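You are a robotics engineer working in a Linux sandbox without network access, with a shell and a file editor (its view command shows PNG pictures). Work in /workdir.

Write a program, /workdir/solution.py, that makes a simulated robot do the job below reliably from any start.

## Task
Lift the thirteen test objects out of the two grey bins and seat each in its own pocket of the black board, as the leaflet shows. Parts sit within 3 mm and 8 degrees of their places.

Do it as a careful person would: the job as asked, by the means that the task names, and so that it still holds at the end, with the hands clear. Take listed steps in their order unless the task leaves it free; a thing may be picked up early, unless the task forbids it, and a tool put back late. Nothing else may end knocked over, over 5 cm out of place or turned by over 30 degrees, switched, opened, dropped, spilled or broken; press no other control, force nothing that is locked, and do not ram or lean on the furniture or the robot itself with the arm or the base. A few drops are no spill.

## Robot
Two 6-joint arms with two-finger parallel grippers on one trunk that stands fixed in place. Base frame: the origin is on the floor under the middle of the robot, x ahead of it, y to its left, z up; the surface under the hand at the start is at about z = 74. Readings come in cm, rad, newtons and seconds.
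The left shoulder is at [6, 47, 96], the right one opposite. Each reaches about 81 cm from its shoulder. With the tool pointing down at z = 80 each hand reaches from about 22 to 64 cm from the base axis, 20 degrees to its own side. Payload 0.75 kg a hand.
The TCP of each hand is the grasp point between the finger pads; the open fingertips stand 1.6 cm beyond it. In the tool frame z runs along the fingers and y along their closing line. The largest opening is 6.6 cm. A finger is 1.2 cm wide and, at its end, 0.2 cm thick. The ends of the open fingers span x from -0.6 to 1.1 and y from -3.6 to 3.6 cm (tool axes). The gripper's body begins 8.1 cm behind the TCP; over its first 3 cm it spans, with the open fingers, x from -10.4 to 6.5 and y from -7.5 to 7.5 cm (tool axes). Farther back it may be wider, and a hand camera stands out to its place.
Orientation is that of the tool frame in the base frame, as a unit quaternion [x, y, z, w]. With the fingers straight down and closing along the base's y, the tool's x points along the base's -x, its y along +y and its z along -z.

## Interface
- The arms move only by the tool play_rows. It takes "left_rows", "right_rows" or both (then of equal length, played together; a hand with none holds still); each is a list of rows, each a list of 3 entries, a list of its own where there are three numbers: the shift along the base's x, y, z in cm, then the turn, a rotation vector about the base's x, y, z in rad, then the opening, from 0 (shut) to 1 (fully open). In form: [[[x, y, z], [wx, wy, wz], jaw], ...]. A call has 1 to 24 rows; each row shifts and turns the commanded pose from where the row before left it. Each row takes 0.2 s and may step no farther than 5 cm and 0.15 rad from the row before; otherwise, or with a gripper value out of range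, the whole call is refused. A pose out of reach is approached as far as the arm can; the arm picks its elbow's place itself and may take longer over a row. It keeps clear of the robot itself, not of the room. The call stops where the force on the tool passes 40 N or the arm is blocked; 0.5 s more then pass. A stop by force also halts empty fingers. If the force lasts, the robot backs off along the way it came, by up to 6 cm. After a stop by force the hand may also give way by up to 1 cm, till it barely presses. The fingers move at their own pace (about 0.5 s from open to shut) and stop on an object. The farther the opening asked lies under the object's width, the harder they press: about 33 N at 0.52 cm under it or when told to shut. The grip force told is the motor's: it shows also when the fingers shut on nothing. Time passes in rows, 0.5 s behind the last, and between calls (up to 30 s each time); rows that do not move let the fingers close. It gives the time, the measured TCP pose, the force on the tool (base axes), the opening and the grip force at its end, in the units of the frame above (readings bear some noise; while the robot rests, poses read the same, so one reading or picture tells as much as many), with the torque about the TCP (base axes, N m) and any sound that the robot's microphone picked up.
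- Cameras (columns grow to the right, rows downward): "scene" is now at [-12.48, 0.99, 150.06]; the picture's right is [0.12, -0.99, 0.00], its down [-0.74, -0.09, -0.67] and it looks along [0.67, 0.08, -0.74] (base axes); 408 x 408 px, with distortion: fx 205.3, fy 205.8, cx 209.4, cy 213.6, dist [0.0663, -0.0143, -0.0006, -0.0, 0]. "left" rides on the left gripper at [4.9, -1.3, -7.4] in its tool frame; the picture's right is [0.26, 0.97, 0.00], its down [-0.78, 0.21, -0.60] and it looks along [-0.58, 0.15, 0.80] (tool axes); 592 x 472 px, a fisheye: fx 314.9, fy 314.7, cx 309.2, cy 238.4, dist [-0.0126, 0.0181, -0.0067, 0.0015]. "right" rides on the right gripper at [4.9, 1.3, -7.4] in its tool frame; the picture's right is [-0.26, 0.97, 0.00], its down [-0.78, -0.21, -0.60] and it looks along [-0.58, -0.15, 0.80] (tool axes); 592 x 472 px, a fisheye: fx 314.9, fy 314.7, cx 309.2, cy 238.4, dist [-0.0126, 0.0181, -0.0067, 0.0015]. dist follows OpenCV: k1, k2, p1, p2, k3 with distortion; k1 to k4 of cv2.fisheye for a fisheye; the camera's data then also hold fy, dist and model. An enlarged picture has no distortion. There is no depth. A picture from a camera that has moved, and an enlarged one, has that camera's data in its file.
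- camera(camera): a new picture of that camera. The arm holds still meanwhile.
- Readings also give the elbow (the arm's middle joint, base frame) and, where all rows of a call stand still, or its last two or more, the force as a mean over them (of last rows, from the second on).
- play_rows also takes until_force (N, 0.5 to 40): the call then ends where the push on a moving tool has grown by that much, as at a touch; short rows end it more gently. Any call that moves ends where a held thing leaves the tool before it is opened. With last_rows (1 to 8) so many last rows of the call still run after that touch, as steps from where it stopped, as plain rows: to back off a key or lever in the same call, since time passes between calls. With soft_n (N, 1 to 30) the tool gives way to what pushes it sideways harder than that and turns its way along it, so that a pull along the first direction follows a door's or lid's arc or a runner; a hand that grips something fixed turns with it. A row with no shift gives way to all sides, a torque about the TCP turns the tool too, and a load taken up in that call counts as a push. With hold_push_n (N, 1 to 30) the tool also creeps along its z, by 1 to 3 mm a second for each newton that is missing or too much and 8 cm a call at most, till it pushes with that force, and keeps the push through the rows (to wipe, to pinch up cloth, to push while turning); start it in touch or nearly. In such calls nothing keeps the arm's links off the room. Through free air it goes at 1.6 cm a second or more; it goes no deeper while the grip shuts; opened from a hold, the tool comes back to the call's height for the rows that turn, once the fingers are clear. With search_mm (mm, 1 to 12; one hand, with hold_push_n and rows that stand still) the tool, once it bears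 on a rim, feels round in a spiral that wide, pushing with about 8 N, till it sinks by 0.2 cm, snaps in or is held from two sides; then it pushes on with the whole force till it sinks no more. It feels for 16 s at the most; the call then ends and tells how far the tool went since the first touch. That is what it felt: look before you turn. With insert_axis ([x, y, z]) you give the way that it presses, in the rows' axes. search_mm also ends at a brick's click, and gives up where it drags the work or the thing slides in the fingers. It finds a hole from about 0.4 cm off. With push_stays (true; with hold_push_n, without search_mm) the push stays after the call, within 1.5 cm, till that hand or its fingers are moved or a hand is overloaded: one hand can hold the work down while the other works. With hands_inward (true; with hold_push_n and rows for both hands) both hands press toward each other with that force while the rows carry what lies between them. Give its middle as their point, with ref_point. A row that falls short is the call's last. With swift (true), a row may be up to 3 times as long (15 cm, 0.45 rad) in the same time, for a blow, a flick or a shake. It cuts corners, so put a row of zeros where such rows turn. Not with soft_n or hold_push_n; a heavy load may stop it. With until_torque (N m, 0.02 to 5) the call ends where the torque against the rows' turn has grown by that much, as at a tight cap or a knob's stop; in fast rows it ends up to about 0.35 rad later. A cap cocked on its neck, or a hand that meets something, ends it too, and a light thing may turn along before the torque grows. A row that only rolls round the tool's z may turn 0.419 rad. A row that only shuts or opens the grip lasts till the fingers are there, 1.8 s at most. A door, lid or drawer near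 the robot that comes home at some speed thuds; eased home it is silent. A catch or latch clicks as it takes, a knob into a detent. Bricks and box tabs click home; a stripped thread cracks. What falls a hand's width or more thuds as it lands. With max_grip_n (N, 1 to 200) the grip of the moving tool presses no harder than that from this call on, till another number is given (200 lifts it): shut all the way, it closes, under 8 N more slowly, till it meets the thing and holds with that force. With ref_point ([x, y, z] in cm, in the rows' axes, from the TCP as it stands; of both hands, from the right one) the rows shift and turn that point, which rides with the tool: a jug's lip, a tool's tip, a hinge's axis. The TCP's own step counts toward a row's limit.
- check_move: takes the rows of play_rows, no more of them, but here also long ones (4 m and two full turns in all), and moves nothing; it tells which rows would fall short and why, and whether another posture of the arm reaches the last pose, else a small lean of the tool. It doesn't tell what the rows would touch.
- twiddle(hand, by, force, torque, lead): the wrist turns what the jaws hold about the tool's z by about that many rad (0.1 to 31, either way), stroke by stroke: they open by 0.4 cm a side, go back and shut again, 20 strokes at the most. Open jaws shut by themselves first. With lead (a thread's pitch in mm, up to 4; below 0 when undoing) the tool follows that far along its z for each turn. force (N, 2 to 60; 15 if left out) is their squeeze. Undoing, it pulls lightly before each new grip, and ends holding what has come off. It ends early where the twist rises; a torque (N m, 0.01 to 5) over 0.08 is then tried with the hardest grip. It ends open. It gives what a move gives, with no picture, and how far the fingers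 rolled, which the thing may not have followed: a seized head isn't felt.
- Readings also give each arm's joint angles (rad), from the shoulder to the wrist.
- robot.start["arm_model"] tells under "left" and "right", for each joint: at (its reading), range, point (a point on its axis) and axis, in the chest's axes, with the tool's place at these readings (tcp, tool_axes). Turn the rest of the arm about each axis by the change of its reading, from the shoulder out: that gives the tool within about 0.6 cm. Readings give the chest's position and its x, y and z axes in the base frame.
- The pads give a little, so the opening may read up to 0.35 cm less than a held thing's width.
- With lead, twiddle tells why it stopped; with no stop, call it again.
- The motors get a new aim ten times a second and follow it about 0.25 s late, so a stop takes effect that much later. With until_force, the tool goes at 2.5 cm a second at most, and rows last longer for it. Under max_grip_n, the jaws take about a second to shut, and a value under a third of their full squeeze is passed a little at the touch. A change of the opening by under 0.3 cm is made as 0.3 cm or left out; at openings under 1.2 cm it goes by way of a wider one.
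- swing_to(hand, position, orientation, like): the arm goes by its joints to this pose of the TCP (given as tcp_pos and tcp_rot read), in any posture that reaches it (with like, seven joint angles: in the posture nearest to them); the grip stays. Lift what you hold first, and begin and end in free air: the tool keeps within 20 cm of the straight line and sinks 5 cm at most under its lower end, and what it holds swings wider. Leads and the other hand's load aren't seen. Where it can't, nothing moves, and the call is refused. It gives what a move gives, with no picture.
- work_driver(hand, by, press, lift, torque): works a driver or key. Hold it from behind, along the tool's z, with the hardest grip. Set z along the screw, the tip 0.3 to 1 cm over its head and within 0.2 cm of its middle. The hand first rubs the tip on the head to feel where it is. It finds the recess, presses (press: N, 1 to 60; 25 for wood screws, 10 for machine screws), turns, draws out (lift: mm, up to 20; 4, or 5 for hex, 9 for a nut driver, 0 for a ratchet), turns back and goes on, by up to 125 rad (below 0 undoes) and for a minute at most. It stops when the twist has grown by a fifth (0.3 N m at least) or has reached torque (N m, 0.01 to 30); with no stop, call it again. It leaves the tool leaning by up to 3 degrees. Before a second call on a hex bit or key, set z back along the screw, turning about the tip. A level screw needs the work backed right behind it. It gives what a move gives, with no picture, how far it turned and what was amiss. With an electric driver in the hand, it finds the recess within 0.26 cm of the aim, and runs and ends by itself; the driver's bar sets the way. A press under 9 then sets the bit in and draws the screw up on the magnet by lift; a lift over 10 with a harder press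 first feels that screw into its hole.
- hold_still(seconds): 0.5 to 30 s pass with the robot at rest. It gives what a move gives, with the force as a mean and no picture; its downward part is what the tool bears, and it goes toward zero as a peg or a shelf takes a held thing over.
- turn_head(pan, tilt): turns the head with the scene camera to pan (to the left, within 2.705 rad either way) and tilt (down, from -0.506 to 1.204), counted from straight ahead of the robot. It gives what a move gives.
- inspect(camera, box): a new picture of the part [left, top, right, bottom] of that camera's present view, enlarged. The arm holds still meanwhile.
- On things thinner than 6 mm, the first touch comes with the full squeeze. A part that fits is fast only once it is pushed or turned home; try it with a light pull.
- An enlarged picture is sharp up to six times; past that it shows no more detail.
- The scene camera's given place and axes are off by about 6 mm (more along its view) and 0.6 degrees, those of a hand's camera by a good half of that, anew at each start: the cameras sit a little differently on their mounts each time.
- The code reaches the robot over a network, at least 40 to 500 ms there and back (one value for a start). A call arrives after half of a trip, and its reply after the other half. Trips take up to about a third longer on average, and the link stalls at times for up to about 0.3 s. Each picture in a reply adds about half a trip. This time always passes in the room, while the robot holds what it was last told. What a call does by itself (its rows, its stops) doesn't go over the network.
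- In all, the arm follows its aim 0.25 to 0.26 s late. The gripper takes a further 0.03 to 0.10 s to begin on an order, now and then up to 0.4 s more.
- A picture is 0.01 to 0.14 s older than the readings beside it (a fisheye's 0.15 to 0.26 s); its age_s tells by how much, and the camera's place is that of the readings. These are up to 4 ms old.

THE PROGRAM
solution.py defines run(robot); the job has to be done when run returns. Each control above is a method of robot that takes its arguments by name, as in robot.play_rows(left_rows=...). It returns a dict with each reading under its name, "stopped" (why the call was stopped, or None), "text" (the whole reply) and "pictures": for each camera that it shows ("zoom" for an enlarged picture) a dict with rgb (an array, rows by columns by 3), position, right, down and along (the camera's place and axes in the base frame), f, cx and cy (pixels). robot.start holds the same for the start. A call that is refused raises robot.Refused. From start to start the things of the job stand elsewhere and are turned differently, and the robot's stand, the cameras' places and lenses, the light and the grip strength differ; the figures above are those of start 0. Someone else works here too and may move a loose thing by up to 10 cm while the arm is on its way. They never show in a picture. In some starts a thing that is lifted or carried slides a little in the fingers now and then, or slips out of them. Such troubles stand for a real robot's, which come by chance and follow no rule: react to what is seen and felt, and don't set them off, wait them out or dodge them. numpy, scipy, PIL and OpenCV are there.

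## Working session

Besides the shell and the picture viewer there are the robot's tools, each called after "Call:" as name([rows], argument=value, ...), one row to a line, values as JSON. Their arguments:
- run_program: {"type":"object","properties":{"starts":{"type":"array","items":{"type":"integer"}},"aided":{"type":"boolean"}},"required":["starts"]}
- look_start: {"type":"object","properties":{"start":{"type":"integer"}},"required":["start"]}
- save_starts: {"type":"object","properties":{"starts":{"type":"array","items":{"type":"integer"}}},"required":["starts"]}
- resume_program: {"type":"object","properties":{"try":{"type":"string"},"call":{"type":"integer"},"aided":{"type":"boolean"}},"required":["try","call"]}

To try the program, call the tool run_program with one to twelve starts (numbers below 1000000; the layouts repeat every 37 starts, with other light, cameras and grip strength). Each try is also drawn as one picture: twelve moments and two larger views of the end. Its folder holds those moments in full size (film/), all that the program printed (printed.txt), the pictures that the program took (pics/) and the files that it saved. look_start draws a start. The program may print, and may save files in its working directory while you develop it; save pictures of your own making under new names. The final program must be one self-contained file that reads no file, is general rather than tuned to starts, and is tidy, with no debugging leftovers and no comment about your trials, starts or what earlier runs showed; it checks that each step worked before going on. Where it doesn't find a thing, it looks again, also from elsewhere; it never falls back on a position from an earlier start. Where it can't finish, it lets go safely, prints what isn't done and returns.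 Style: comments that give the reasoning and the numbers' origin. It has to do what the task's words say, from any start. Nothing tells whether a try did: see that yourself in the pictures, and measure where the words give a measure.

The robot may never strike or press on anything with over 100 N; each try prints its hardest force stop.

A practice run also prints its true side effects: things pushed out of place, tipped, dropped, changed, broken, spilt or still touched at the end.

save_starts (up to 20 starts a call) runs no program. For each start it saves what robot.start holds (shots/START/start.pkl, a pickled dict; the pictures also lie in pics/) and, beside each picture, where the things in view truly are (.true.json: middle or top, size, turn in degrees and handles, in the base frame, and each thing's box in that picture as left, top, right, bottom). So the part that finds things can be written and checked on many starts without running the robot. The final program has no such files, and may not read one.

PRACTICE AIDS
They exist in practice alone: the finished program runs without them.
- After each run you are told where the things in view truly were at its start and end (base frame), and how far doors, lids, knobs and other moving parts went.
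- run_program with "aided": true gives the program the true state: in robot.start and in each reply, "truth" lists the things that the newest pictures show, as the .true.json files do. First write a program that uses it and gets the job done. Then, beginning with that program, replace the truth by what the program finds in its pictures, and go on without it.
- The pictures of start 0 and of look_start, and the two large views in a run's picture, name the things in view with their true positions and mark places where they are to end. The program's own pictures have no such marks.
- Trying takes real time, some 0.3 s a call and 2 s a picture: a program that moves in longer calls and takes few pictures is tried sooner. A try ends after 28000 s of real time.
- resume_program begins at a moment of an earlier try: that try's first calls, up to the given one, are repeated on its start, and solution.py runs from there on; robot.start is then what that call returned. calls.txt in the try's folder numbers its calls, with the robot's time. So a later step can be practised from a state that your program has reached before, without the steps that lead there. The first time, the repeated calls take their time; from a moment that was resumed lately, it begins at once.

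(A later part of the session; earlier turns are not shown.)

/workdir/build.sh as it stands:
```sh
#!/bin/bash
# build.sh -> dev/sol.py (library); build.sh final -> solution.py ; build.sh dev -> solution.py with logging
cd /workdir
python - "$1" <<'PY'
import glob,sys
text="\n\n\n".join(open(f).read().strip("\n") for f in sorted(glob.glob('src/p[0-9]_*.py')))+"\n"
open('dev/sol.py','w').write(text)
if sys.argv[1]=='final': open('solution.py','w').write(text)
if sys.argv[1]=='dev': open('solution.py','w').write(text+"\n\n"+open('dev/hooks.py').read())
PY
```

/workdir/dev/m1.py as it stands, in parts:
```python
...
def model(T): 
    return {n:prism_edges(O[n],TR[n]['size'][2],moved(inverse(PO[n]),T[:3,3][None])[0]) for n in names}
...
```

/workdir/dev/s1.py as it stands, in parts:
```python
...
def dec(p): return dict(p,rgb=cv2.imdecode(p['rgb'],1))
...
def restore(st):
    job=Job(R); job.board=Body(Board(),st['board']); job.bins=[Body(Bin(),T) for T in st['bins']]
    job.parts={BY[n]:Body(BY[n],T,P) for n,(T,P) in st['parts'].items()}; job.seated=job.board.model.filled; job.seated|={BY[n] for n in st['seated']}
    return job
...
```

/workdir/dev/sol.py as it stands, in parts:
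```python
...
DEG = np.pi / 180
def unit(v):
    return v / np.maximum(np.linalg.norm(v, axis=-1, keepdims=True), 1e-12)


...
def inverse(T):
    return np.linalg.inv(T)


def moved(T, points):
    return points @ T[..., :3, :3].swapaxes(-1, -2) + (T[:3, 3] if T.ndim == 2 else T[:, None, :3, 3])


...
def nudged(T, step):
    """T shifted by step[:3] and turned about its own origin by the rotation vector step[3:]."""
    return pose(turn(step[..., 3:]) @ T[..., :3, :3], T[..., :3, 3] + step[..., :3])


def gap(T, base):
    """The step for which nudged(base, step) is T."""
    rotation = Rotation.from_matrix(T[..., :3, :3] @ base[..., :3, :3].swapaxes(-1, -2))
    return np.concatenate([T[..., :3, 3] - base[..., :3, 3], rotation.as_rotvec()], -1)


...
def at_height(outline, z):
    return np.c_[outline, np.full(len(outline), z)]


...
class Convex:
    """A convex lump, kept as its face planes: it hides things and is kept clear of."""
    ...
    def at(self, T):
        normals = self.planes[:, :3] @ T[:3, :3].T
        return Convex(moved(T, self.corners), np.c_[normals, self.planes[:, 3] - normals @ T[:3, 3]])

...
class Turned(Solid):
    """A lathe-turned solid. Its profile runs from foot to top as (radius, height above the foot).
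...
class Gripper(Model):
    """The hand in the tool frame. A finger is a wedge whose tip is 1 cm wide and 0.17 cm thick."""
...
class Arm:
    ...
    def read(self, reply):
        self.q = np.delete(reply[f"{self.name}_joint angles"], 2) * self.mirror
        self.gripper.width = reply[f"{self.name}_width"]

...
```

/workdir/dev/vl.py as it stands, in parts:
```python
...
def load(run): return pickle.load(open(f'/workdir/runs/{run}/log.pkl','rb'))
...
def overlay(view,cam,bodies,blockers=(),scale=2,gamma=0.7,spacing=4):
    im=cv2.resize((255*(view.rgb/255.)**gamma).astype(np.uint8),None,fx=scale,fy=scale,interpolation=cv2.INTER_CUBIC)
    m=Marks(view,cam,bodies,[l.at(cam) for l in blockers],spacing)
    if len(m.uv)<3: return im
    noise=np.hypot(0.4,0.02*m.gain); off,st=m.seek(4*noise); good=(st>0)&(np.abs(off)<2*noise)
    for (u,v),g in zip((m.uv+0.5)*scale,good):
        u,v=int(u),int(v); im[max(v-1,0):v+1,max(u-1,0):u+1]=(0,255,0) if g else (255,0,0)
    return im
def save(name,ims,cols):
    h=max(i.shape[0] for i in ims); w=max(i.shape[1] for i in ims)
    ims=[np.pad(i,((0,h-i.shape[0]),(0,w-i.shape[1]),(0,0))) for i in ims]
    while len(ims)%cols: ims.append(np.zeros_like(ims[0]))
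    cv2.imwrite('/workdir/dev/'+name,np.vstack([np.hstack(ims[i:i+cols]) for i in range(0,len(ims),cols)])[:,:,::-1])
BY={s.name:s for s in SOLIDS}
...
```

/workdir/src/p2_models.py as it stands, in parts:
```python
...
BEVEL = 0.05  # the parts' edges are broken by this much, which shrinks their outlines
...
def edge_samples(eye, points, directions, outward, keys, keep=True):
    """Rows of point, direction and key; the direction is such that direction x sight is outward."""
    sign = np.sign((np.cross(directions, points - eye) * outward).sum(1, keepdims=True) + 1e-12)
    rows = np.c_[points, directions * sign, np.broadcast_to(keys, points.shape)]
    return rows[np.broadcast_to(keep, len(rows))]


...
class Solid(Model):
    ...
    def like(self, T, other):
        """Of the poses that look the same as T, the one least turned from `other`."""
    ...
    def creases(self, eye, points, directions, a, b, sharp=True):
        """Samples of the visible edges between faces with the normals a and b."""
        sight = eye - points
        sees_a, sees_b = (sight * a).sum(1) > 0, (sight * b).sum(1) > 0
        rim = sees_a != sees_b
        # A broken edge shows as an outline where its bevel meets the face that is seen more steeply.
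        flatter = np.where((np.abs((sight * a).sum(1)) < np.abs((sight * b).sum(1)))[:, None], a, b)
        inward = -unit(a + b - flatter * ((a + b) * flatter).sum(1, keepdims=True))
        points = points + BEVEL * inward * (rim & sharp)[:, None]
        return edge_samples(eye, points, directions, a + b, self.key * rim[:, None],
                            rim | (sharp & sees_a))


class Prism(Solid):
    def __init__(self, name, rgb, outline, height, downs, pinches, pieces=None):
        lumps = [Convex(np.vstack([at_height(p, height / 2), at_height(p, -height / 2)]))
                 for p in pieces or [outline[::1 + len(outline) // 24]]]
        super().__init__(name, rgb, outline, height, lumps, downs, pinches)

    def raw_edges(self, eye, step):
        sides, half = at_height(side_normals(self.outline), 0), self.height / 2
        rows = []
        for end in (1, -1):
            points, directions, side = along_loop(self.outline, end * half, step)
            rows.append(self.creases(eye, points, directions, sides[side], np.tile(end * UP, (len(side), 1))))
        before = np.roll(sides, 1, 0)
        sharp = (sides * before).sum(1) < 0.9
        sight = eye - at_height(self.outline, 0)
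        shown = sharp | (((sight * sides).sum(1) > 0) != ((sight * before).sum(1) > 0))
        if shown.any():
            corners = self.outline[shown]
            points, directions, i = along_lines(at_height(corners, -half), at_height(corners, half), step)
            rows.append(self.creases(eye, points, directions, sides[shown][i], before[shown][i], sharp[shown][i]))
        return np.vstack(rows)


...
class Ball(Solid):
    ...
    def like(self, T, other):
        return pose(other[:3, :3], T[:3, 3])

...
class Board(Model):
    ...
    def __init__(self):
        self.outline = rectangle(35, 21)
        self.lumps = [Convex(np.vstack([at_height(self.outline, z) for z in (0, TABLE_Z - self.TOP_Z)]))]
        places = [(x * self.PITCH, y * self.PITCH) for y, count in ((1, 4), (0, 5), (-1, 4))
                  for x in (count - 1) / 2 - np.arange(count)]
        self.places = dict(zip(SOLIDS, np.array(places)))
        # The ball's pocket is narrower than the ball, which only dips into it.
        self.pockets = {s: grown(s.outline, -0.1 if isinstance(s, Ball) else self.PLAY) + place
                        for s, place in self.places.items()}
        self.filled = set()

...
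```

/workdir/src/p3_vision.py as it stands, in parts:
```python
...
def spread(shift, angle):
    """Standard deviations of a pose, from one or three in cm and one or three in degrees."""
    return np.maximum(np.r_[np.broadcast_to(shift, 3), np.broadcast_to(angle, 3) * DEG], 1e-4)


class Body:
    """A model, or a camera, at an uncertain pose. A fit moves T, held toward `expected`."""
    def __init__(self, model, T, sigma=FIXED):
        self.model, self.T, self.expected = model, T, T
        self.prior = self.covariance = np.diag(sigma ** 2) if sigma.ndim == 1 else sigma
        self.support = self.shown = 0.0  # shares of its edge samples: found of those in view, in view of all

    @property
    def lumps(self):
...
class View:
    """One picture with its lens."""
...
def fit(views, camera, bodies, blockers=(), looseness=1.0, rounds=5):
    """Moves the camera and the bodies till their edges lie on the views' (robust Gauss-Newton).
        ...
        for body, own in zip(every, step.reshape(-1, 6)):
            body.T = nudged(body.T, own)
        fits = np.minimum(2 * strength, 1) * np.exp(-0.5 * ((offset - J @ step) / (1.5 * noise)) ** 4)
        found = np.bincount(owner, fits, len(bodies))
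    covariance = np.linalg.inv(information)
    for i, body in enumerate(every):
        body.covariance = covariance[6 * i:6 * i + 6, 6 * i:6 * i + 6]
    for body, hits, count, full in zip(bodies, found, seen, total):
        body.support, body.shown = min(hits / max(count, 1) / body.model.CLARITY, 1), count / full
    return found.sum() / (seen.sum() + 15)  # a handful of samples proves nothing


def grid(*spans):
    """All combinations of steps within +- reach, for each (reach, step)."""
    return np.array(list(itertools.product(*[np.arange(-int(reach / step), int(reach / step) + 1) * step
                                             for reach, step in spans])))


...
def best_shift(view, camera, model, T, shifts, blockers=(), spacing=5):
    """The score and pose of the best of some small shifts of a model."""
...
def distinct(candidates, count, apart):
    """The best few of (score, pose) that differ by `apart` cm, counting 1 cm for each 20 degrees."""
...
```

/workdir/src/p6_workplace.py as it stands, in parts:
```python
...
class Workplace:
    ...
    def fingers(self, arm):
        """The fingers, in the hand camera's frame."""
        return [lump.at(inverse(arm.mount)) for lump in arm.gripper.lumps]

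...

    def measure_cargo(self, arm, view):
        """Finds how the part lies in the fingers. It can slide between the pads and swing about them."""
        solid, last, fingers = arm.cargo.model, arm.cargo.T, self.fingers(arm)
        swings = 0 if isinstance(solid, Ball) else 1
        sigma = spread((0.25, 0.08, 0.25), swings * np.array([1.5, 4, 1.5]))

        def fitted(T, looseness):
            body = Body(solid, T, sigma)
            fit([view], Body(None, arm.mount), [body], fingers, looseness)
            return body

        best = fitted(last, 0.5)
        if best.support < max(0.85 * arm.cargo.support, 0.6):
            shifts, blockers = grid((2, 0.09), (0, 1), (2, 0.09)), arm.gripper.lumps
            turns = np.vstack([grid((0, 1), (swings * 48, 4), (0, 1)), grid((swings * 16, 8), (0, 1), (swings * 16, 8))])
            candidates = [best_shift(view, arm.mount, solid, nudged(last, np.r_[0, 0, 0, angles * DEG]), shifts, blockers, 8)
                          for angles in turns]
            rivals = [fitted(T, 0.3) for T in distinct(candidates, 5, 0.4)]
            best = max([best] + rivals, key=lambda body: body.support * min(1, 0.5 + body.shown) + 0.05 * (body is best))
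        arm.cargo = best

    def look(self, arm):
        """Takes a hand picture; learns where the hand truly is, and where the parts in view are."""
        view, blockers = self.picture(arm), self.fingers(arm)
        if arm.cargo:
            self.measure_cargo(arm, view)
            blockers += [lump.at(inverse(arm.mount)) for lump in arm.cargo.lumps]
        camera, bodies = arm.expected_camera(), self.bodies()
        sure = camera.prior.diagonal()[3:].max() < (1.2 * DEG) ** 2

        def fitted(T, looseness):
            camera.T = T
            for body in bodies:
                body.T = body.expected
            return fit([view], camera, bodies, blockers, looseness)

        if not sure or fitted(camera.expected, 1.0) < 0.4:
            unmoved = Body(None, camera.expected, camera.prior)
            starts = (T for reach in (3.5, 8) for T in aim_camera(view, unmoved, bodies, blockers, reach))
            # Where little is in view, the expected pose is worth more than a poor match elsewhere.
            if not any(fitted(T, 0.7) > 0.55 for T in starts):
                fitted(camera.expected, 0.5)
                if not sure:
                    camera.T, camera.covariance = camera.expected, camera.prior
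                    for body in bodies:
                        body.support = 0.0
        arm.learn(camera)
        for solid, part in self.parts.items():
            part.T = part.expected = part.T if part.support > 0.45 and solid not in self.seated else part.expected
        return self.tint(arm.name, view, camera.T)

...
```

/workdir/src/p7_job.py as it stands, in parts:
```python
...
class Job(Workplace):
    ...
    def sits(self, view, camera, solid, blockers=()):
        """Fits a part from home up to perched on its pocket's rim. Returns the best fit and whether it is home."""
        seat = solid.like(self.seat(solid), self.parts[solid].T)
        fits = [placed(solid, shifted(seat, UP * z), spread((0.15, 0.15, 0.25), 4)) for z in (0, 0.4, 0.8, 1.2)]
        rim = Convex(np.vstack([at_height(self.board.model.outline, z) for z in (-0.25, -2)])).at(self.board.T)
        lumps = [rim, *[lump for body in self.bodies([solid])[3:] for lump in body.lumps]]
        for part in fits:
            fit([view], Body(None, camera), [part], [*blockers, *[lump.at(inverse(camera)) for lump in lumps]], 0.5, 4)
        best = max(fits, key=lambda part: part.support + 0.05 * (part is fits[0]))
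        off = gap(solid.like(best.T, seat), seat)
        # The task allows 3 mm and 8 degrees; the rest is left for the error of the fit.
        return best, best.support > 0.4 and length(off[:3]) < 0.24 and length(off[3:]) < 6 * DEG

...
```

View /workdir/dev/a.png

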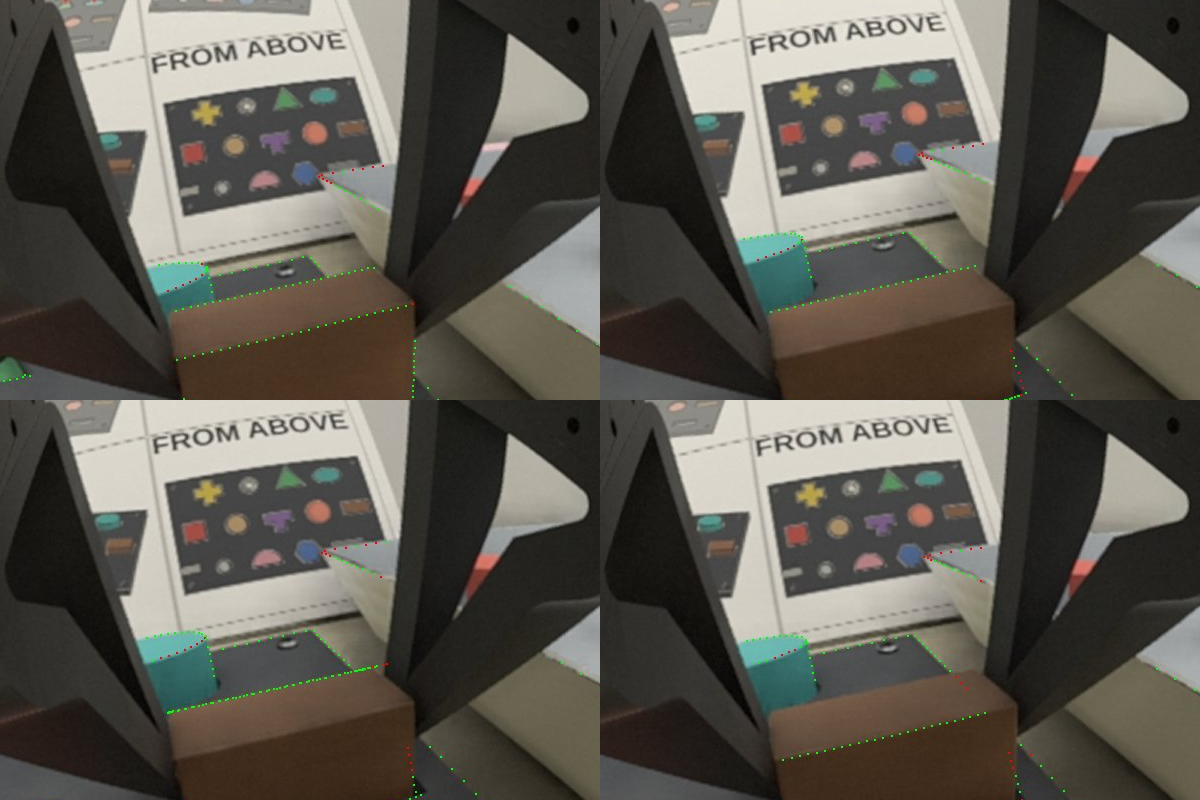

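```bash
cd /workdir && python - <<'EOF'
p='src/p3_vision.py'; t=open(p).read()
t=t.replace('''        self.support = self.shown = 0.0  # shares of its edge samples: found of those in view, in view of all
''','''        self.support = self.shown = 0.0  # shares of its edge samples: found of those in view, in view of all
        self.evidence = 0.0  # samples found less half of those missed, which ranks rival poses in one picture
''')
t=t.replace('''        body.support, body.shown = min(hits / max(count, 1) / body.model.CLARITY, 1), count / full
''','''        body.support, body.shown = min(hits / max(count, 1) / body.model.CLARITY, 1), count / full
        body.evidence = hits - (count - hits) / 2
''')
open(p,'w').write(t)
p='src/p2_models.py'; t=open(p).read()
old=t[t.index("        sight = eye - points\n        sees_a, sees_b = (sight * a)"):t.index("class Prism(Solid):")]
new='''        facing_a, facing_b = ((unit(eye - points) * normal).sum(1) for normal in (a, b))
        rim = (facing_a > 0) != (facing_b > 0)
        # A broken edge shows as an outline where its bevel meets the face that is seen more steeply.
        flatter = np.where((np.abs(facing_a) < np.abs(facing_b))[:, None], a, b)
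        inward = -unit(a + b - flatter * ((a + b) * flatter).sum(1, keepdims=True))
        points = points + BEVEL * inward * (rim & sharp)[:, None]
        # A crease beside a face that is seen within 3 degrees of edgewise merges with the outline.
        return edge_samples(eye, points, directions, a + b, self.key * rim[:, None],
                            rim | (sharp & (np.minimum(facing_a, facing_b) > 0.05)))


'''
t=t.replace(old,new)
t=t.replace('''        places = [(x * self.PITCH''','''        # What hides the foot of a part in its pocket.
        self.rim = Convex(np.vstack([at_height(self.outline, z) for z in (-0.25, -2)]))
        places = [(x * self.PITCH''')
open(p,'w').write(t)
p='src/p7_job.py'; t=open(p).read()
t=t.replace('''        rim = Convex(np.vstack([at_height(self.board.model.outline, z) for z in (-0.25, -2)])).at(self.board.T)
        lumps = [rim, *''','''        lumps = [self.board.model.rim.at(self.board.T), *''')
open(p,'w').write(t)
p='src/p6_workplace.py'; t=open(p).read()
old=t[t.index("    def measure_cargo("):t.index("    def look(")]
new='''    def measure_cargo(self, arm, view):
        """Finds how the part lies in the fingers. It can slide between the pads and swing about them."""
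        solid, last = arm.cargo.model, arm.cargo.T
        blockers = [*arm.gripper.lumps, self.board.model.rim.at(inverse(arm.tool) @ self.board.T)]
        swings = 0 if isinstance(solid, Ball) else 1
        sigma = spread((0.25, 0.08, 0.25), swings * np.array([1.5, 4, 1.5]))

        def fitted(T, looseness):
            body = Body(solid, T, sigma)
            fit([view], Body(None, arm.mount), [body], [lump.at(inverse(arm.mount)) for lump in blockers], looseness)
            return body

        best = fitted(last, 0.5)
        if best.support < max(0.85 * arm.cargo.support, 0.6):
            shifts = grid((2, 0.09), (0, 1), (2, 0.09))
            turns = np.vstack([grid((0, 1), (swings * 48, 4), (0, 1)), grid((swings * 16, 8), (0, 1), (swings * 16, 8))])
            candidates = [best_shift(view, arm.mount, solid, nudged(last, np.r_[0, 0, 0, angles * DEG]), shifts, blockers, 8)
                          for angles in turns]
            rival = max((fitted(T, 0.3) for T in distinct(candidates, 8, 0.4)), key=lambda body: body.evidence)
            # Slides are rare, so a rival has to be clearly better.
            if rival.evidence > max(1.15 * best.evidence, 0) + 5:
                best = rival
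        arm.cargo = best

'''
t=t.replace(old,new)
open(p,'w').write(t)
EOF
./build.sh; cd dev; cat > c1.py <<'EOF'
from s1 import *
import collections
rng=np.random.default_rng(0); res=collections.defaultdict(list); bad=[]
runs=sys.argv[1:] or ['015_start10','015_start6','013_start0']
def short(n): return n.split()[0][:4] if not n.startswith(('test','wood')) else n.split()[1][:4]
for run in runs:
    D=[d for d in pickle.load(open(f'/workdir/runs/{run}/data.pkl','rb')) if d['kind']=='look' and d['cargo0']]
    for d in D:
        name,T0,sup0=d['cargo0']; s=BY[name]
        if sup0>0 and 'bar' in name and run=='015_start10' and abs(gap(d['cargo'][1],T0)[4])>0.2 and d['n'] in (101,111): continue
        job=restore(d['state']); arm=job.arms[d['arm']=='right']; arm.mount=d['mount']; arm.gripper.width=d['width']; arm.true=lambda q,T=d['after']:T
        v=View(dec(d['pic']))
        def meas(T,sup):
            arm.cargo=Body(s,T); arm.cargo.support=sup; job.measure_cargo(arm,v); return arm.cargo
        def err(T,ref): 
            return np.abs(moved(s.like(T,ref),s.hull.corners)-moved(ref,s.hull.corners)).max()
        ref=meas(T0,sup0); e0=err(ref.T,T0); r=[ref.support,e0]
        if e0>0.35 and sup0>0: print(run,d['n'],name,'jump',round(e0,2),round(ref.support,2))
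        if d['n']%2==0:
            sl=np.r_[rng.uniform(-.8,.8),0,rng.uniform(-.8,.8),0,rng.uniform(-30,30)*DEG,0]
            if isinstance(s,Ball): sl[4]=0
            got=meas(nudged(ref.T,sl),0.9); e=err(got.T,ref.T); r+=[e]
            if e>0.3: bad.append((run[-2:],d['n'],short(name),round(float(e),1),round(float(got.support),2),round(float(got.evidence)),round(float(ref.evidence))))
        else: r+=[np.nan]
        res[name].append(r)
for n,r in res.items():
    r=np.array(r); print(short(n),len(r),'sup',np.percentile(r[:,0],[0,10,50]).round(2),'move',np.percentile(r[:,1],[50,90,100]).round(2),'slide fails',int((r[:,2]>0.3).sum()),'/',int((r[:,2]>=0).sum()))
print(bad)
EOF
time python c1.py
```

```text
015_start10 67 cross block jump 0.65 0.87
015_start10 82 triangle block jump 0.45 0.9
015_start10 123 test bar jump 2.0 0.99
015_start10 129 test bar jump 1.51 0.97
015_start6 148 half-round block jump 0.37 0.73
013_start0 73 test bar jump 1.47 0.94
013_start0 109 wooden spool jump 0.67 0.89
013_start0 156 half-round block jump 0.57 0.68
013_start0 194 rubber slab jump 2.13 0.61
oval 34 sup [0.77 0.82 0.89] move [0.04 0.18 0.29] slide fails 1 / 19
smal 28 sup [0.81 0.88 0.93] move [0.11 0.29 0.43] slide fails 1 / 13
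cros 27 sup [0.79 0.81 0.87] move [0.03 0.08 0.65] slide fails 0 / 16
tria 28 sup [0.81 0.82 0.93] move [0.05 0.13 0.45] slide fails 0 / 14
bar 60 sup [0.65 0.82 0.92] move [0.04 0.21 2.  ] slide fails 2 / 31
ball 22 sup [0.61 0.69 0.86] move [0.01 0.07 0.1 ] slide fails 1 / 12
t-sh 21 sup [0.76 0.78 0.88] move [0.04 0.07 0.13] slide fails 0 / 10
spoo 29 sup [0.6  0.64 0.7 ] move [0.06 0.14 0.67] slide fails 1 / 15
cube 26 sup [0.84 0.86 0.94] move [0.02 0.11 0.14] slide fails 0 / 12
rubb 17 sup [0.61 0.73 0.81] move [0.07 0.22 2.13] slide fails 6 / 9
hexa 17 sup [0.65 0.71 0.8 ] move [0.03 0.08 0.22] slide fails 0 / 9
half 24 sup [0.64 0.69 0.78] move [0.05 0.22 0.57] slide fails 2 / 11
stee 18 sup [0.73 0.86 0.99] move [0.09 0.23 0.35] slide fails 6 / 9
[('10', 54, 'smal', 0.6, 0.8, 53, 67), ('10', 122, 'bar', 1.1, 0.9, 102, 95), ('10', 244, 'half', 0.4, 0.67, 70, 77), ('10', 252, 'stee', 0.5, 0.86, 47, 58), ('10', 254, 'stee', 0.6, 0.83, 46, 62), ('10', 256, 'stee', 1.3, 0.87, 27, 48), ('t6', 84, 'ball', 0.4, 0.48, 24, 42), ('t6', 130, 'rubb', 0.8, 0.87, 106, 89), ('t6', 132, 'rubb', 0.7, 0.94, 63, 57), ('t6', 154, 'half', 0.4, 0.71, 56, 48), ('t6', 160, 'stee', 0.3, 0.99, 66, 60), ('t0', 20, 'oval', 1.0, 0.76, 54, 97), ('t0', 84, 'bar', 0.5, 0.68, 77, 98), ('t0', 116, 'spoo', 1.2, 0.58, 35, 68), ('t0', 166, 'stee', 0.6, 0.87, 47, 41), ('t0', 168, 'stee', 0.4, 0.82, 52, 66), ('t0', 188, 'rubb', 0.5, 0.75, 74, 70), ('t0', 190, 'rubb', 0.7, 0.76, 100, 60), ('t0', 192, 'rubb', 0.6, 0.68, 77, 74), ('t0', 194, 'rubb', 1.9, 0.6, 54, 48)]
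real	1m21.964s
user	1m55.566s
sys	0m2.780s
```

```bash
cd /workdir/dev && cat > c2.py <<'EOF'
from s1 import *
ims=[]; cache={}
for run,n in [a.split(':') for a in sys.argv[1:]]:
    import glob
    run=glob.glob(f'/workdir/runs/{run}*')[0]
    D=cache.setdefault(run,pickle.load(open(run+'/data.pkl','rb')))
    d=[d for d in D if d['kind']=='look' and d['n']==int(n)][0]
    name,T0,sup0=d['cargo0']; s=BY[name]
    job=restore(d['state']); arm=job.arms[d['arm']=='right']; arm.mount=d['mount']; arm.gripper.width=d['width']; arm.true=lambda q,T=d['after']:T
    v=View(dec(d['pic'])); arm.cargo=Body(s,T0); arm.cargo.support=sup0; job.measure_cargo(arm,v)
    print(n,name,round(sup0,2),round(arm.cargo.support,2),round(arm.cargo.evidence),gap(arm.cargo.T,T0)*[1,1,1,57,57,57],'rec',gap(d['cargo'][1],T0)*[1,1,1,57,57,57],d['truth'].get(name,{}).get('tilt'))
    bl=[l.at(inverse(arm.mount)) for l in [*arm.gripper.lumps, job.board.model.rim.at(inverse(arm.tool) @ job.board.T)]]
    ims.append(overlay(v,arm.mount,[arm.cargo],bl,scale=1.5,gamma=0.6,spacing=3)[::-1,::-1][190:640,240:660])
save('a.png',ims,3)
EOF
python c2.py 013:194 013:190 015_start6:130 015_start10:254 015_start10:256 013:166; sed -n '/look 194/,+2p' ../runs/013_start0/log.txt | cut -c1-180
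```

```text
194 rubber slab 0.83 0.61 48 [ -1.772  -0.005  -0.102   0.352 -14.601   0.465] rec [-0.623  0.03   1.138 -0.041  8.913 -0.151] 179
190 rubber slab 0.8 0.72 60 [ 0.069  0.042 -0.098  0.57   0.407  0.787] rec [ 0.069  0.042 -0.098  0.57   0.407  0.787] 179
130 rubber slab 0.95 0.96 89 [-0.012 -0.005  0.024 -0.319  0.177 -0.12 ] rec [-0.001 -0.003  0.002  0.06   0.161  0.051] 2
254 steel cylinder 0.99 0.96 62 [ 0.008 -0.001 -0.008 -0.009  0.076  0.002] rec [ 0.008 -0.001 -0.008 -0.009  0.076  0.002] 4
256 steel cylinder 0.91 1 48 [ 0.081 -0.015 -0.075  0.11   0.652 -0.026] rec [-0.183  0.066  0.164 -0.897 -1.726  0.187] 4
166 steel cylinder 0.61 0.73 41 [-0.021 -0.006  0.007  0.081 -0.506 -0.013] rec [-0.271  0.049  0.377  0.215  2.419 -8.034] 0
[ 520 1410.4]   look 194 r jump [-0.01  0.03  0.01 -0.01  0.16  0.07] cargo sup 0.83 d [-0.62  0.03  1.14 -0.04  8.96 -0.15] est-true [ 0.5  -0.74  0.14] tilt 179 | boa89 bin0 spo4
[ 520 1410.4]   miss 1.17 up 0.24 [ 1.38 -0.06  0.11 -0.06  9.1   0.  ]
[ 521 1413.4]   jaw r 5.78 -> 5.78 grip 0.1
```

View /workdir/dev/a.png

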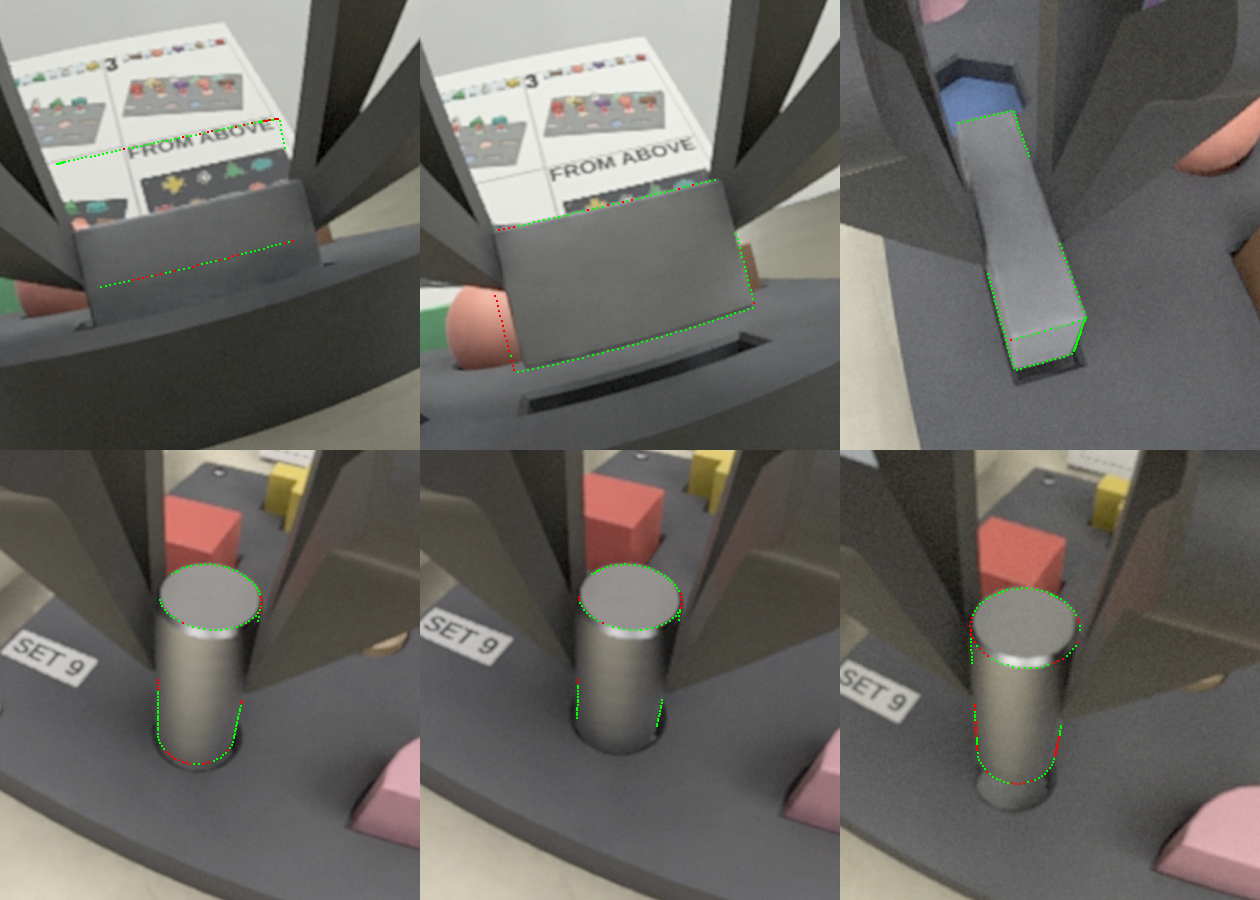

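```bash
cd /workdir && python - <<'EOF'
p='src/p6_workplace.py'; t=open(p).read()
t=t.replace('''            if rival.evidence > max(1.15 * best.evidence, 0) + 5:''','''            if rival.evidence > 1.15 * best.evidence and rival.support > best.support + 0.15:''')
open(p,'w').write(t)
EOF
./build.sh; cd dev; python c2.py 013:194 015_start10:67 015_start10:82 015_start6:148 013:109 013:156; for n in 67 82; do grep -B3 -A1 "look $n " ../runs/015_start10/log.txt | cut -c14-170; done;  grep -B3 -A1 "look 109 " ../runs/013_start0/log.txt | cut -c14-170
```

```text
194 rubber slab 0.83 0.66 25 [-0.021  0.022 -0.014  0.054 -0.481  0.02 ] rec [-0.623  0.03   1.138 -0.041  8.913 -0.151] 179
67 cross block 0.92 0.87 204 [ 0.143  0.002  0.561 -0.085  1.952 -0.04 ] rec [ 0.143  0.002  0.561 -0.085  1.952 -0.04 ] 1
82 triangle block 0.98 0.9 123 [ 0.118 -0.015  0.424 -0.675 -0.288 -0.678] rec [ 0.118 -0.015  0.424 -0.675 -0.288 -0.678] 1
148 half-round block 0.85 0.73 71 [ 0.326 -0.003  0.088  0.557 -1.06  -0.551] rec [ 0.328  0.004  0.102 -0.474 -1.342 -1.235] 2
109 wooden spool 0.87 0.89 97 [-0.043 -0.017  0.585 -1.274  2.339  0.053] rec [ 0.014  0.013  0.495 -0.344  0.346 -7.955] 0
156 half-round block 0.92 0.68 75 [ 0.261  0.105 -0.005  1.174  3.18  -5.553] rec [ 0.261  0.105 -0.005  1.174  3.18  -5.553] 1
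   look 66 r jump [ 0.03  0.02  0.01 -0.04  0.03 -0.07] cargo sup 0.92 d [-0.04 -0.03 -0.05 -0.52 -0.43 -0.18] est-true [-0.11 -1.2  -0.04] tilt 0 | bin38 ba
  dest [41.03  0.   75.6 ] tilt 0 cost 5.9 right at [40.98 -0.05 77.14] lean 15 q [ 0.89  0.95  1.05  0.15  0.95 -0.45] spare 4.7
   move r by [-20.75  22.9   -0.71] err [ 0.12 -0.08  0.21  0.21 -0.21 -0.09] dq [-2 -7  7  0 -5 -1] F [10.7, 12.4, -5.2] w 4.29
   look 67 r jump [ 0.08  0.03  0.01  0.15 -0.22  0.22] cargo sup 0.87 d [ 0.14  0.    0.56 -0.09  1.96 -0.04] est-true [ 0.05 -1.14 -0.05] tilt 1 | boa90 bi
   move r by [-0.21 -0.01 -0.46] err [ 0.04 -0.02  0.01 -0.05 -0.13  0.18] dq [ 0  0  0 -2  0 -3] F [14.3, 17.4, -6.7] w 4.29
  dest [41.03  0.   75.6 ] tilt 0 cost 54.8 right at [40.43  0.33 77.45] lean 10 q [ 0.91  1.    0.93  0.11  1.09 -0.41] spare 3.4
  dest [41.03  0.   75.6 ] tilt 0 cost 54.8 right at [40.43  0.33 77.45] lean 10 q [ 0.91  1.    0.93  0.11  1.09 -0.41] spare 3.4
   move r by [-12.01  29.62  -0.12] err [-0.15  0.05 -0.14 -0.15  0.43 -0.15] dq [ 1  5 -6  4  7  3] F [-2.4, -3.5, 2.0] w 3.77
   look 82 r jump [ 0.   -0.02  0.02  0.05  0.02  0.02] cargo sup 0.90 d [ 0.12 -0.02  0.42 -0.68 -0.29 -0.68] est-true [-1.07 -1.46 -0.05] tilt 1 | boa92 bi
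   move r by [ 0.14  0.03 -0.26] err [-0.06 -0.22 -0.36 -0.57  0.24  0.08] dq [-1  5  1 -3  4 -1] F [-5.8, -9.1, 2.7] w 3.77
   look 108 r jump [ 0.   -0.    0.02  0.03 -0.19  0.03] cargo sup 0.87 d [ 0.03 -0.01  0.05  0.2   0.29 -0.  ] est-true [-0.83 -0.74 -0.04] tilt 0 | bin76 c
  dest [34.96  0.   76.2 ] tilt 0 cost 4.0 right at [35.34  0.07 78.78] lean 0 q [1.   0.95 0.95 0.02 1.21 0.84] spare 3.9
   move r by [-12.39  29.72  -0.27] err [-0.02 -0.02 -0.04 -0.32 -0.05 -0.1 ] dq [ 2  3 -5 -4  6  5] F [-11.5, -17.1, 1.3] w 3.24
   look 109 r jump [ 0.04 -0.03  0.05 -0.09  0.07 -0.  ] cargo sup 0.81 d [ 0.01  0.01  0.49 -0.35  0.35 -8.  ] est-true [-1.04 -0.75  0.03] tilt 0 | boa94 o
   move r by [-0.02  0.04 -0.32] err [-0.05  0.03 -0.08 -0.19 -0.04  0.08] dq [ 2  3 -4 -3  3  1] F [4.1, 5.6, 0.8] w 3.24
```

View /workdir/dev/a.png

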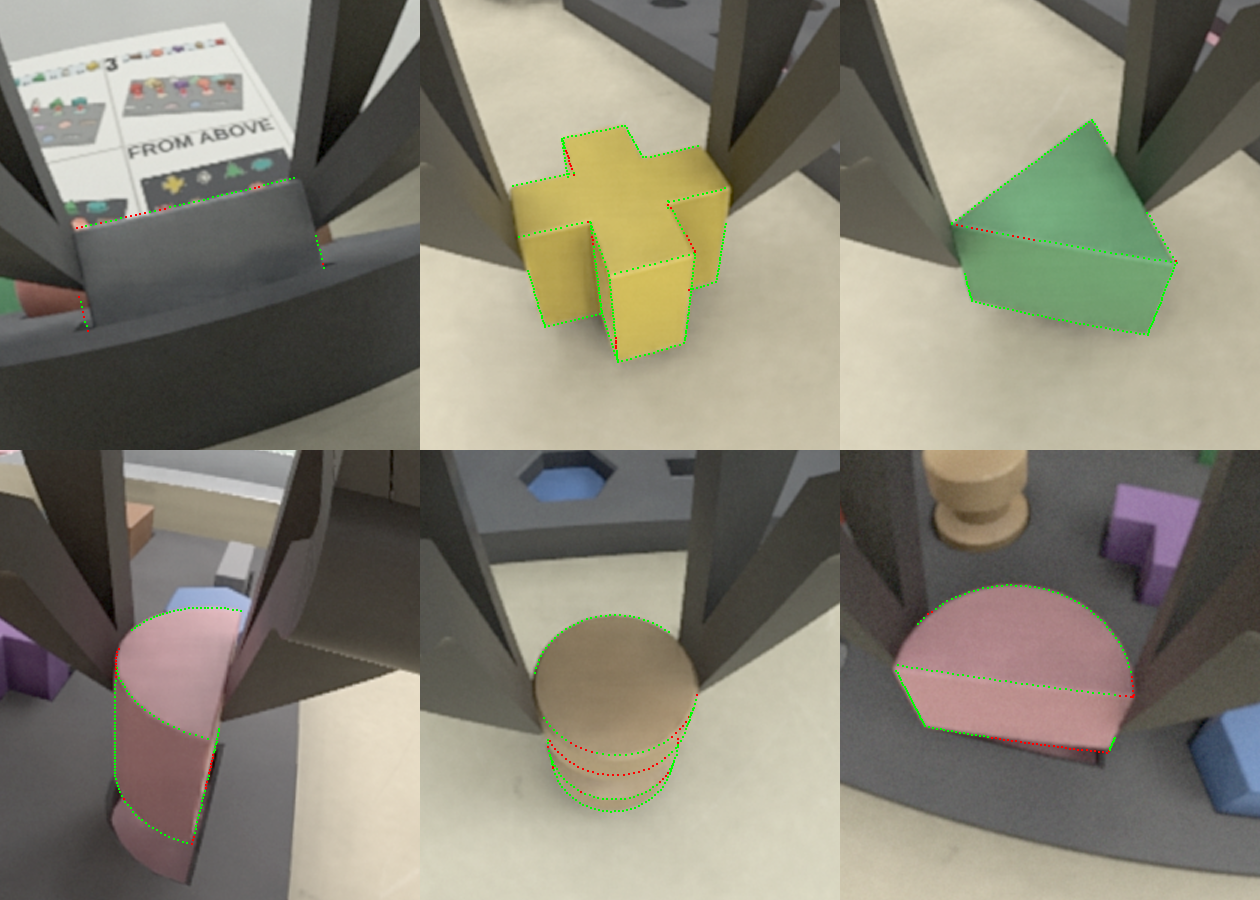

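```bash
cd /workdir/dev && cat > c3.py <<'EOF'
from s1 import *
D=[d for run in ['015_start10','015_start6','013_start0'] for d in pickle.load(open(f'/workdir/runs/{run}/data.pkl','rb')) if d['kind']=='look' and d['cargo'] and d['cargo'][0]=='wooden spool'][::2]
V=[View(dec(d['pic'])) for d in D]
def test(a,b,r,creased,ch=0.15):
    s=Turned("wooden spool",(180,146,107),[(1.7-ch,0),(1.7,ch),(1.7,a),(r,b),(r,4.4-b),(1.7,4.4-a),(1.7,4.4-ch),(1.7-ch,4.4)],[3,4],creased,[])
    o=[]
    for d,v in zip(D,V):
        g=Gripper(1 if d['arm']=='left' else -1); g.width=d['width']; B=Body(s,d['cargo'][1],spread((.25,.08,.25),(1.5,4,1.5)))
        fit([v],Body(None,d['mount']),[B],[l.at(inverse(d['mount'])) for l in g.lumps],0.5); o.append(B.support*0.8)
    print(a,b,r,creased,ch,np.mean(o).round(3),np.min(o).round(2))
for a in (1.2,1.3,1.4,1.5): test(a,a+.3,1.0,[1,2,5,6])
for cr in ([2,5],[2,5,7,0],[1,6],[5,6]): test(1.4,1.7,1.0,cr)
for ch in (.08,.12,.2): test(1.4,1.7,1.0,[1,2,5,6],ch)
EOF
python c3.py
sed -i 's/sl=np.r_\[rng.*/sl=np.r_[inverse(d["after"])[:3,:3]@UP*[1,0,1]*rng.uniform(.3,1.0),0,rng.normal()*2*DEG,0]/' c1.py; python c1.py | grep -v jump
```

```text
1.2 1.5 1.0 [1, 2, 5, 6] 0.15 0.513 0.39
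1.3 1.6 1.0 [1, 2, 5, 6] 0.15 0.594 0.48
1.4 1.7 1.0 [1, 2, 5, 6] 0.15 0.718 0.53
1.5 1.8 1.0 [1, 2, 5, 6] 0.15 0.59 0.47
1.4 1.7 1.0 [2, 5] 0.15 0.75 0.64
1.4 1.7 1.0 [2, 5, 7, 0] 0.15 0.733 0.53
1.4 1.7 1.0 [1, 6] 0.15 0.685 0.52
1.4 1.7 1.0 [5, 6] 0.15 0.686 0.54
1.4 1.7 1.0 [1, 2, 5, 6] 0.08 0.708 0.57
1.4 1.7 1.0 [1, 2, 5, 6] 0.12 0.727 0.55
1.4 1.7 1.0 [1, 2, 5, 6] 0.2 0.678 0.52
oval 34 sup [0.77 0.82 0.89] move [0.04 0.18 0.29] slide fails 4 / 19
smal 28 sup [0.81 0.88 0.93] move [0.11 0.29 0.43] slide fails 0 / 13
cros 27 sup [0.79 0.81 0.87] move [0.03 0.08 0.65] slide fails 0 / 16
tria 28 sup [0.81 0.82 0.93] move [0.05 0.13 0.45] slide fails 0 / 14
bar 60 sup [0.65 0.82 0.92] move [0.04 0.21 2.  ] slide fails 2 / 31
ball 22 sup [0.61 0.69 0.86] move [0.01 0.07 0.1 ] slide fails 0 / 12
t-sh 21 sup [0.76 0.78 0.88] move [0.04 0.07 0.13] slide fails 1 / 10
spoo 29 sup [0.6  0.64 0.7 ] move [0.06 0.14 0.67] slide fails 0 / 15
cube 26 sup [0.84 0.86 0.94] move [0.02 0.11 0.14] slide fails 0 / 12
rubb 17 sup [0.66 0.73 0.81] move [0.06 0.13 0.34] slide fails 3 / 9
hexa 17 sup [0.65 0.71 0.8 ] move [0.03 0.08 0.22] slide fails 0 / 9
half 24 sup [0.64 0.69 0.78] move [0.05 0.22 0.57] slide fails 0 / 11
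stee 18 sup [0.73 0.86 0.99] move [0.09 0.23 0.35] slide fails 2 / 9
[('10', 16, 'oval', 0.4, 0.82, 112, 74), ('10', 30, 'oval', 0.3, 0.92, 108, 90), ('10', 40, 'oval', 0.4, 0.84, 82, 81), ('10', 122, 'bar', 1.1, 0.89, 98, 95), ('10', 170, 't-sh', 0.4, 0.77, 74, 122), ('t6', 64, 'bar', 0.4, 0.66, 72, 63), ('t6', 132, 'rubb', 0.8, 0.83, 89, 57), ('t6', 164, 'stee', 0.3, 0.9, 40, 37), ('t0', 20, 'oval', 1.4, 0.84, 109, 97), ('t0', 166, 'stee', 0.5, 0.84, 46, 41), ('t0', 190, 'rubb', 0.6, 0.73, 70, 60), ('t0', 194, 'rubb', 0.9, 0.73, 52, 25)]
```

```bash
cd /workdir && cat dev/pl1.py && python - <<'EOF'
import pickle
s=pickle.load(open('/workdir/shots/10/start.pkl','rb')); print(s['arm_model']['left']['range'])
EOF
grep -h "move" runs/015_start10/log.txt | awk '{print}' | head -0; python - <<'EOF'
import pickle,numpy as np
np.set_printoptions(precision=3,suppress=True,linewidth=200)
D=[d for d in pickle.load(open('/workdir/runs/015_start10/data.pkl','rb')) if d['kind']=='move' and d['goal'][1]>1.19]
for d in D[:14]: print(d['arm'],d['goal'],d['q']-d['goal'],'cmd j2',round((d['q']+d['offset'])[1],4))
EOF
```

```text
from vl import *
import glob,json
class Fake:
    def __init__(s,i): s.start=pickle.load(open(f'/workdir/shots/{i}/start.pkl','rb'))
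Y0=[5,5,0,10,5,5,-5,10,5,5,5,-5]
def desc(arm,T):
    q,sp=arm.joints_for(T); return '%s l%3.0f sp%4.1f'%(arm.name[0],np.degrees(np.arcsin(-T[2,0])),sp)
def make(i):
    job=Job(Fake(i))
    t=json.load(open(glob.glob(f'/workdir/shots/{i}/pics/*scene.true.json')[0])); t=t if isinstance(t,list) else t.get('things',t)
    job.parts={BY[x['name']]:placed(BY[x['name']],truth_pose(x),LEVEL) for x in t if x['name'] in BY}
    B=flat_pose(60 if i==10 else 55,Y0[i],75.8,-90*DEG); job.board=Body(Board(),B); job.seated=job.board.model.filled
    job.bins=[Body(Bin(),B@pose(t=(sg*Bin.OFFSET,0,Bin.FLOOR_Z-Board.TOP_Z))) for sg in(-1,1)]
    return job
def route(job,s):
    txt=''; t0=time.time()
    for k in range(4):
        plan,(c,arm,g,T)=job.choose(job.plans(s),lambda p:p.first_grip(job.parts[s].T))
        if c>=HOPELESS: txt+=' HOPELESS'; break
        arm.cargo=Body(s,inverse(plan.grips.tools[g])); arm.gripper.width=plan.grips.widths[g]
        c2,place,T2=plan.destination(arm); is_seat=length(place[:2,3]-job.seat(s)[:2,3])<2
        txt+=' | %.0f w%.1f g%.0f %s'%(c,plan.grips.widths[g],plan.grips.costs[g],desc(arm,T))+(' -> %.0f %s t%.0f'%(c2,desc(arm,T2),np.degrees(np.arccos(min(abs(place[2,2]),1)))) if is_seat else ' z%.1f'%place[2,2])
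        job.parts[s]=placed(s,place,LEVEL); arm.cargo=None
        if is_seat: break
    return '%-8s %.0fs'%(s.name[:8],time.time()-t0)+txt
if __name__=='__main__':
  for i in map(int,sys.argv[1:]):
    job=make(i); print('== layout',i)
    for s in SOLIDS:
        print(route(job,s)); job.parts[s]=Body(s,job.seat(s)); job.seated.add(s)
[[-3.05433, 3.05433], [-1.81514, 1.22173], [0.0, 0.0], [0.03491, 3.10669], [-3.05433, 3.05433], [-1.8326, 2.19911], [-3.05433, 3.05433]]
right [ 0.389  1.216  0.65   0.826  0.916 -1.246] [-0.    -0.001  0.001  0.005  0.    -0.007] cmd j2 1.2092
right [ 0.646  1.202  0.787 -0.873  0.335  1.074] [-0.002 -0.001  0.004 -0.014 -0.009  0.019] cmd j2 1.1921
```

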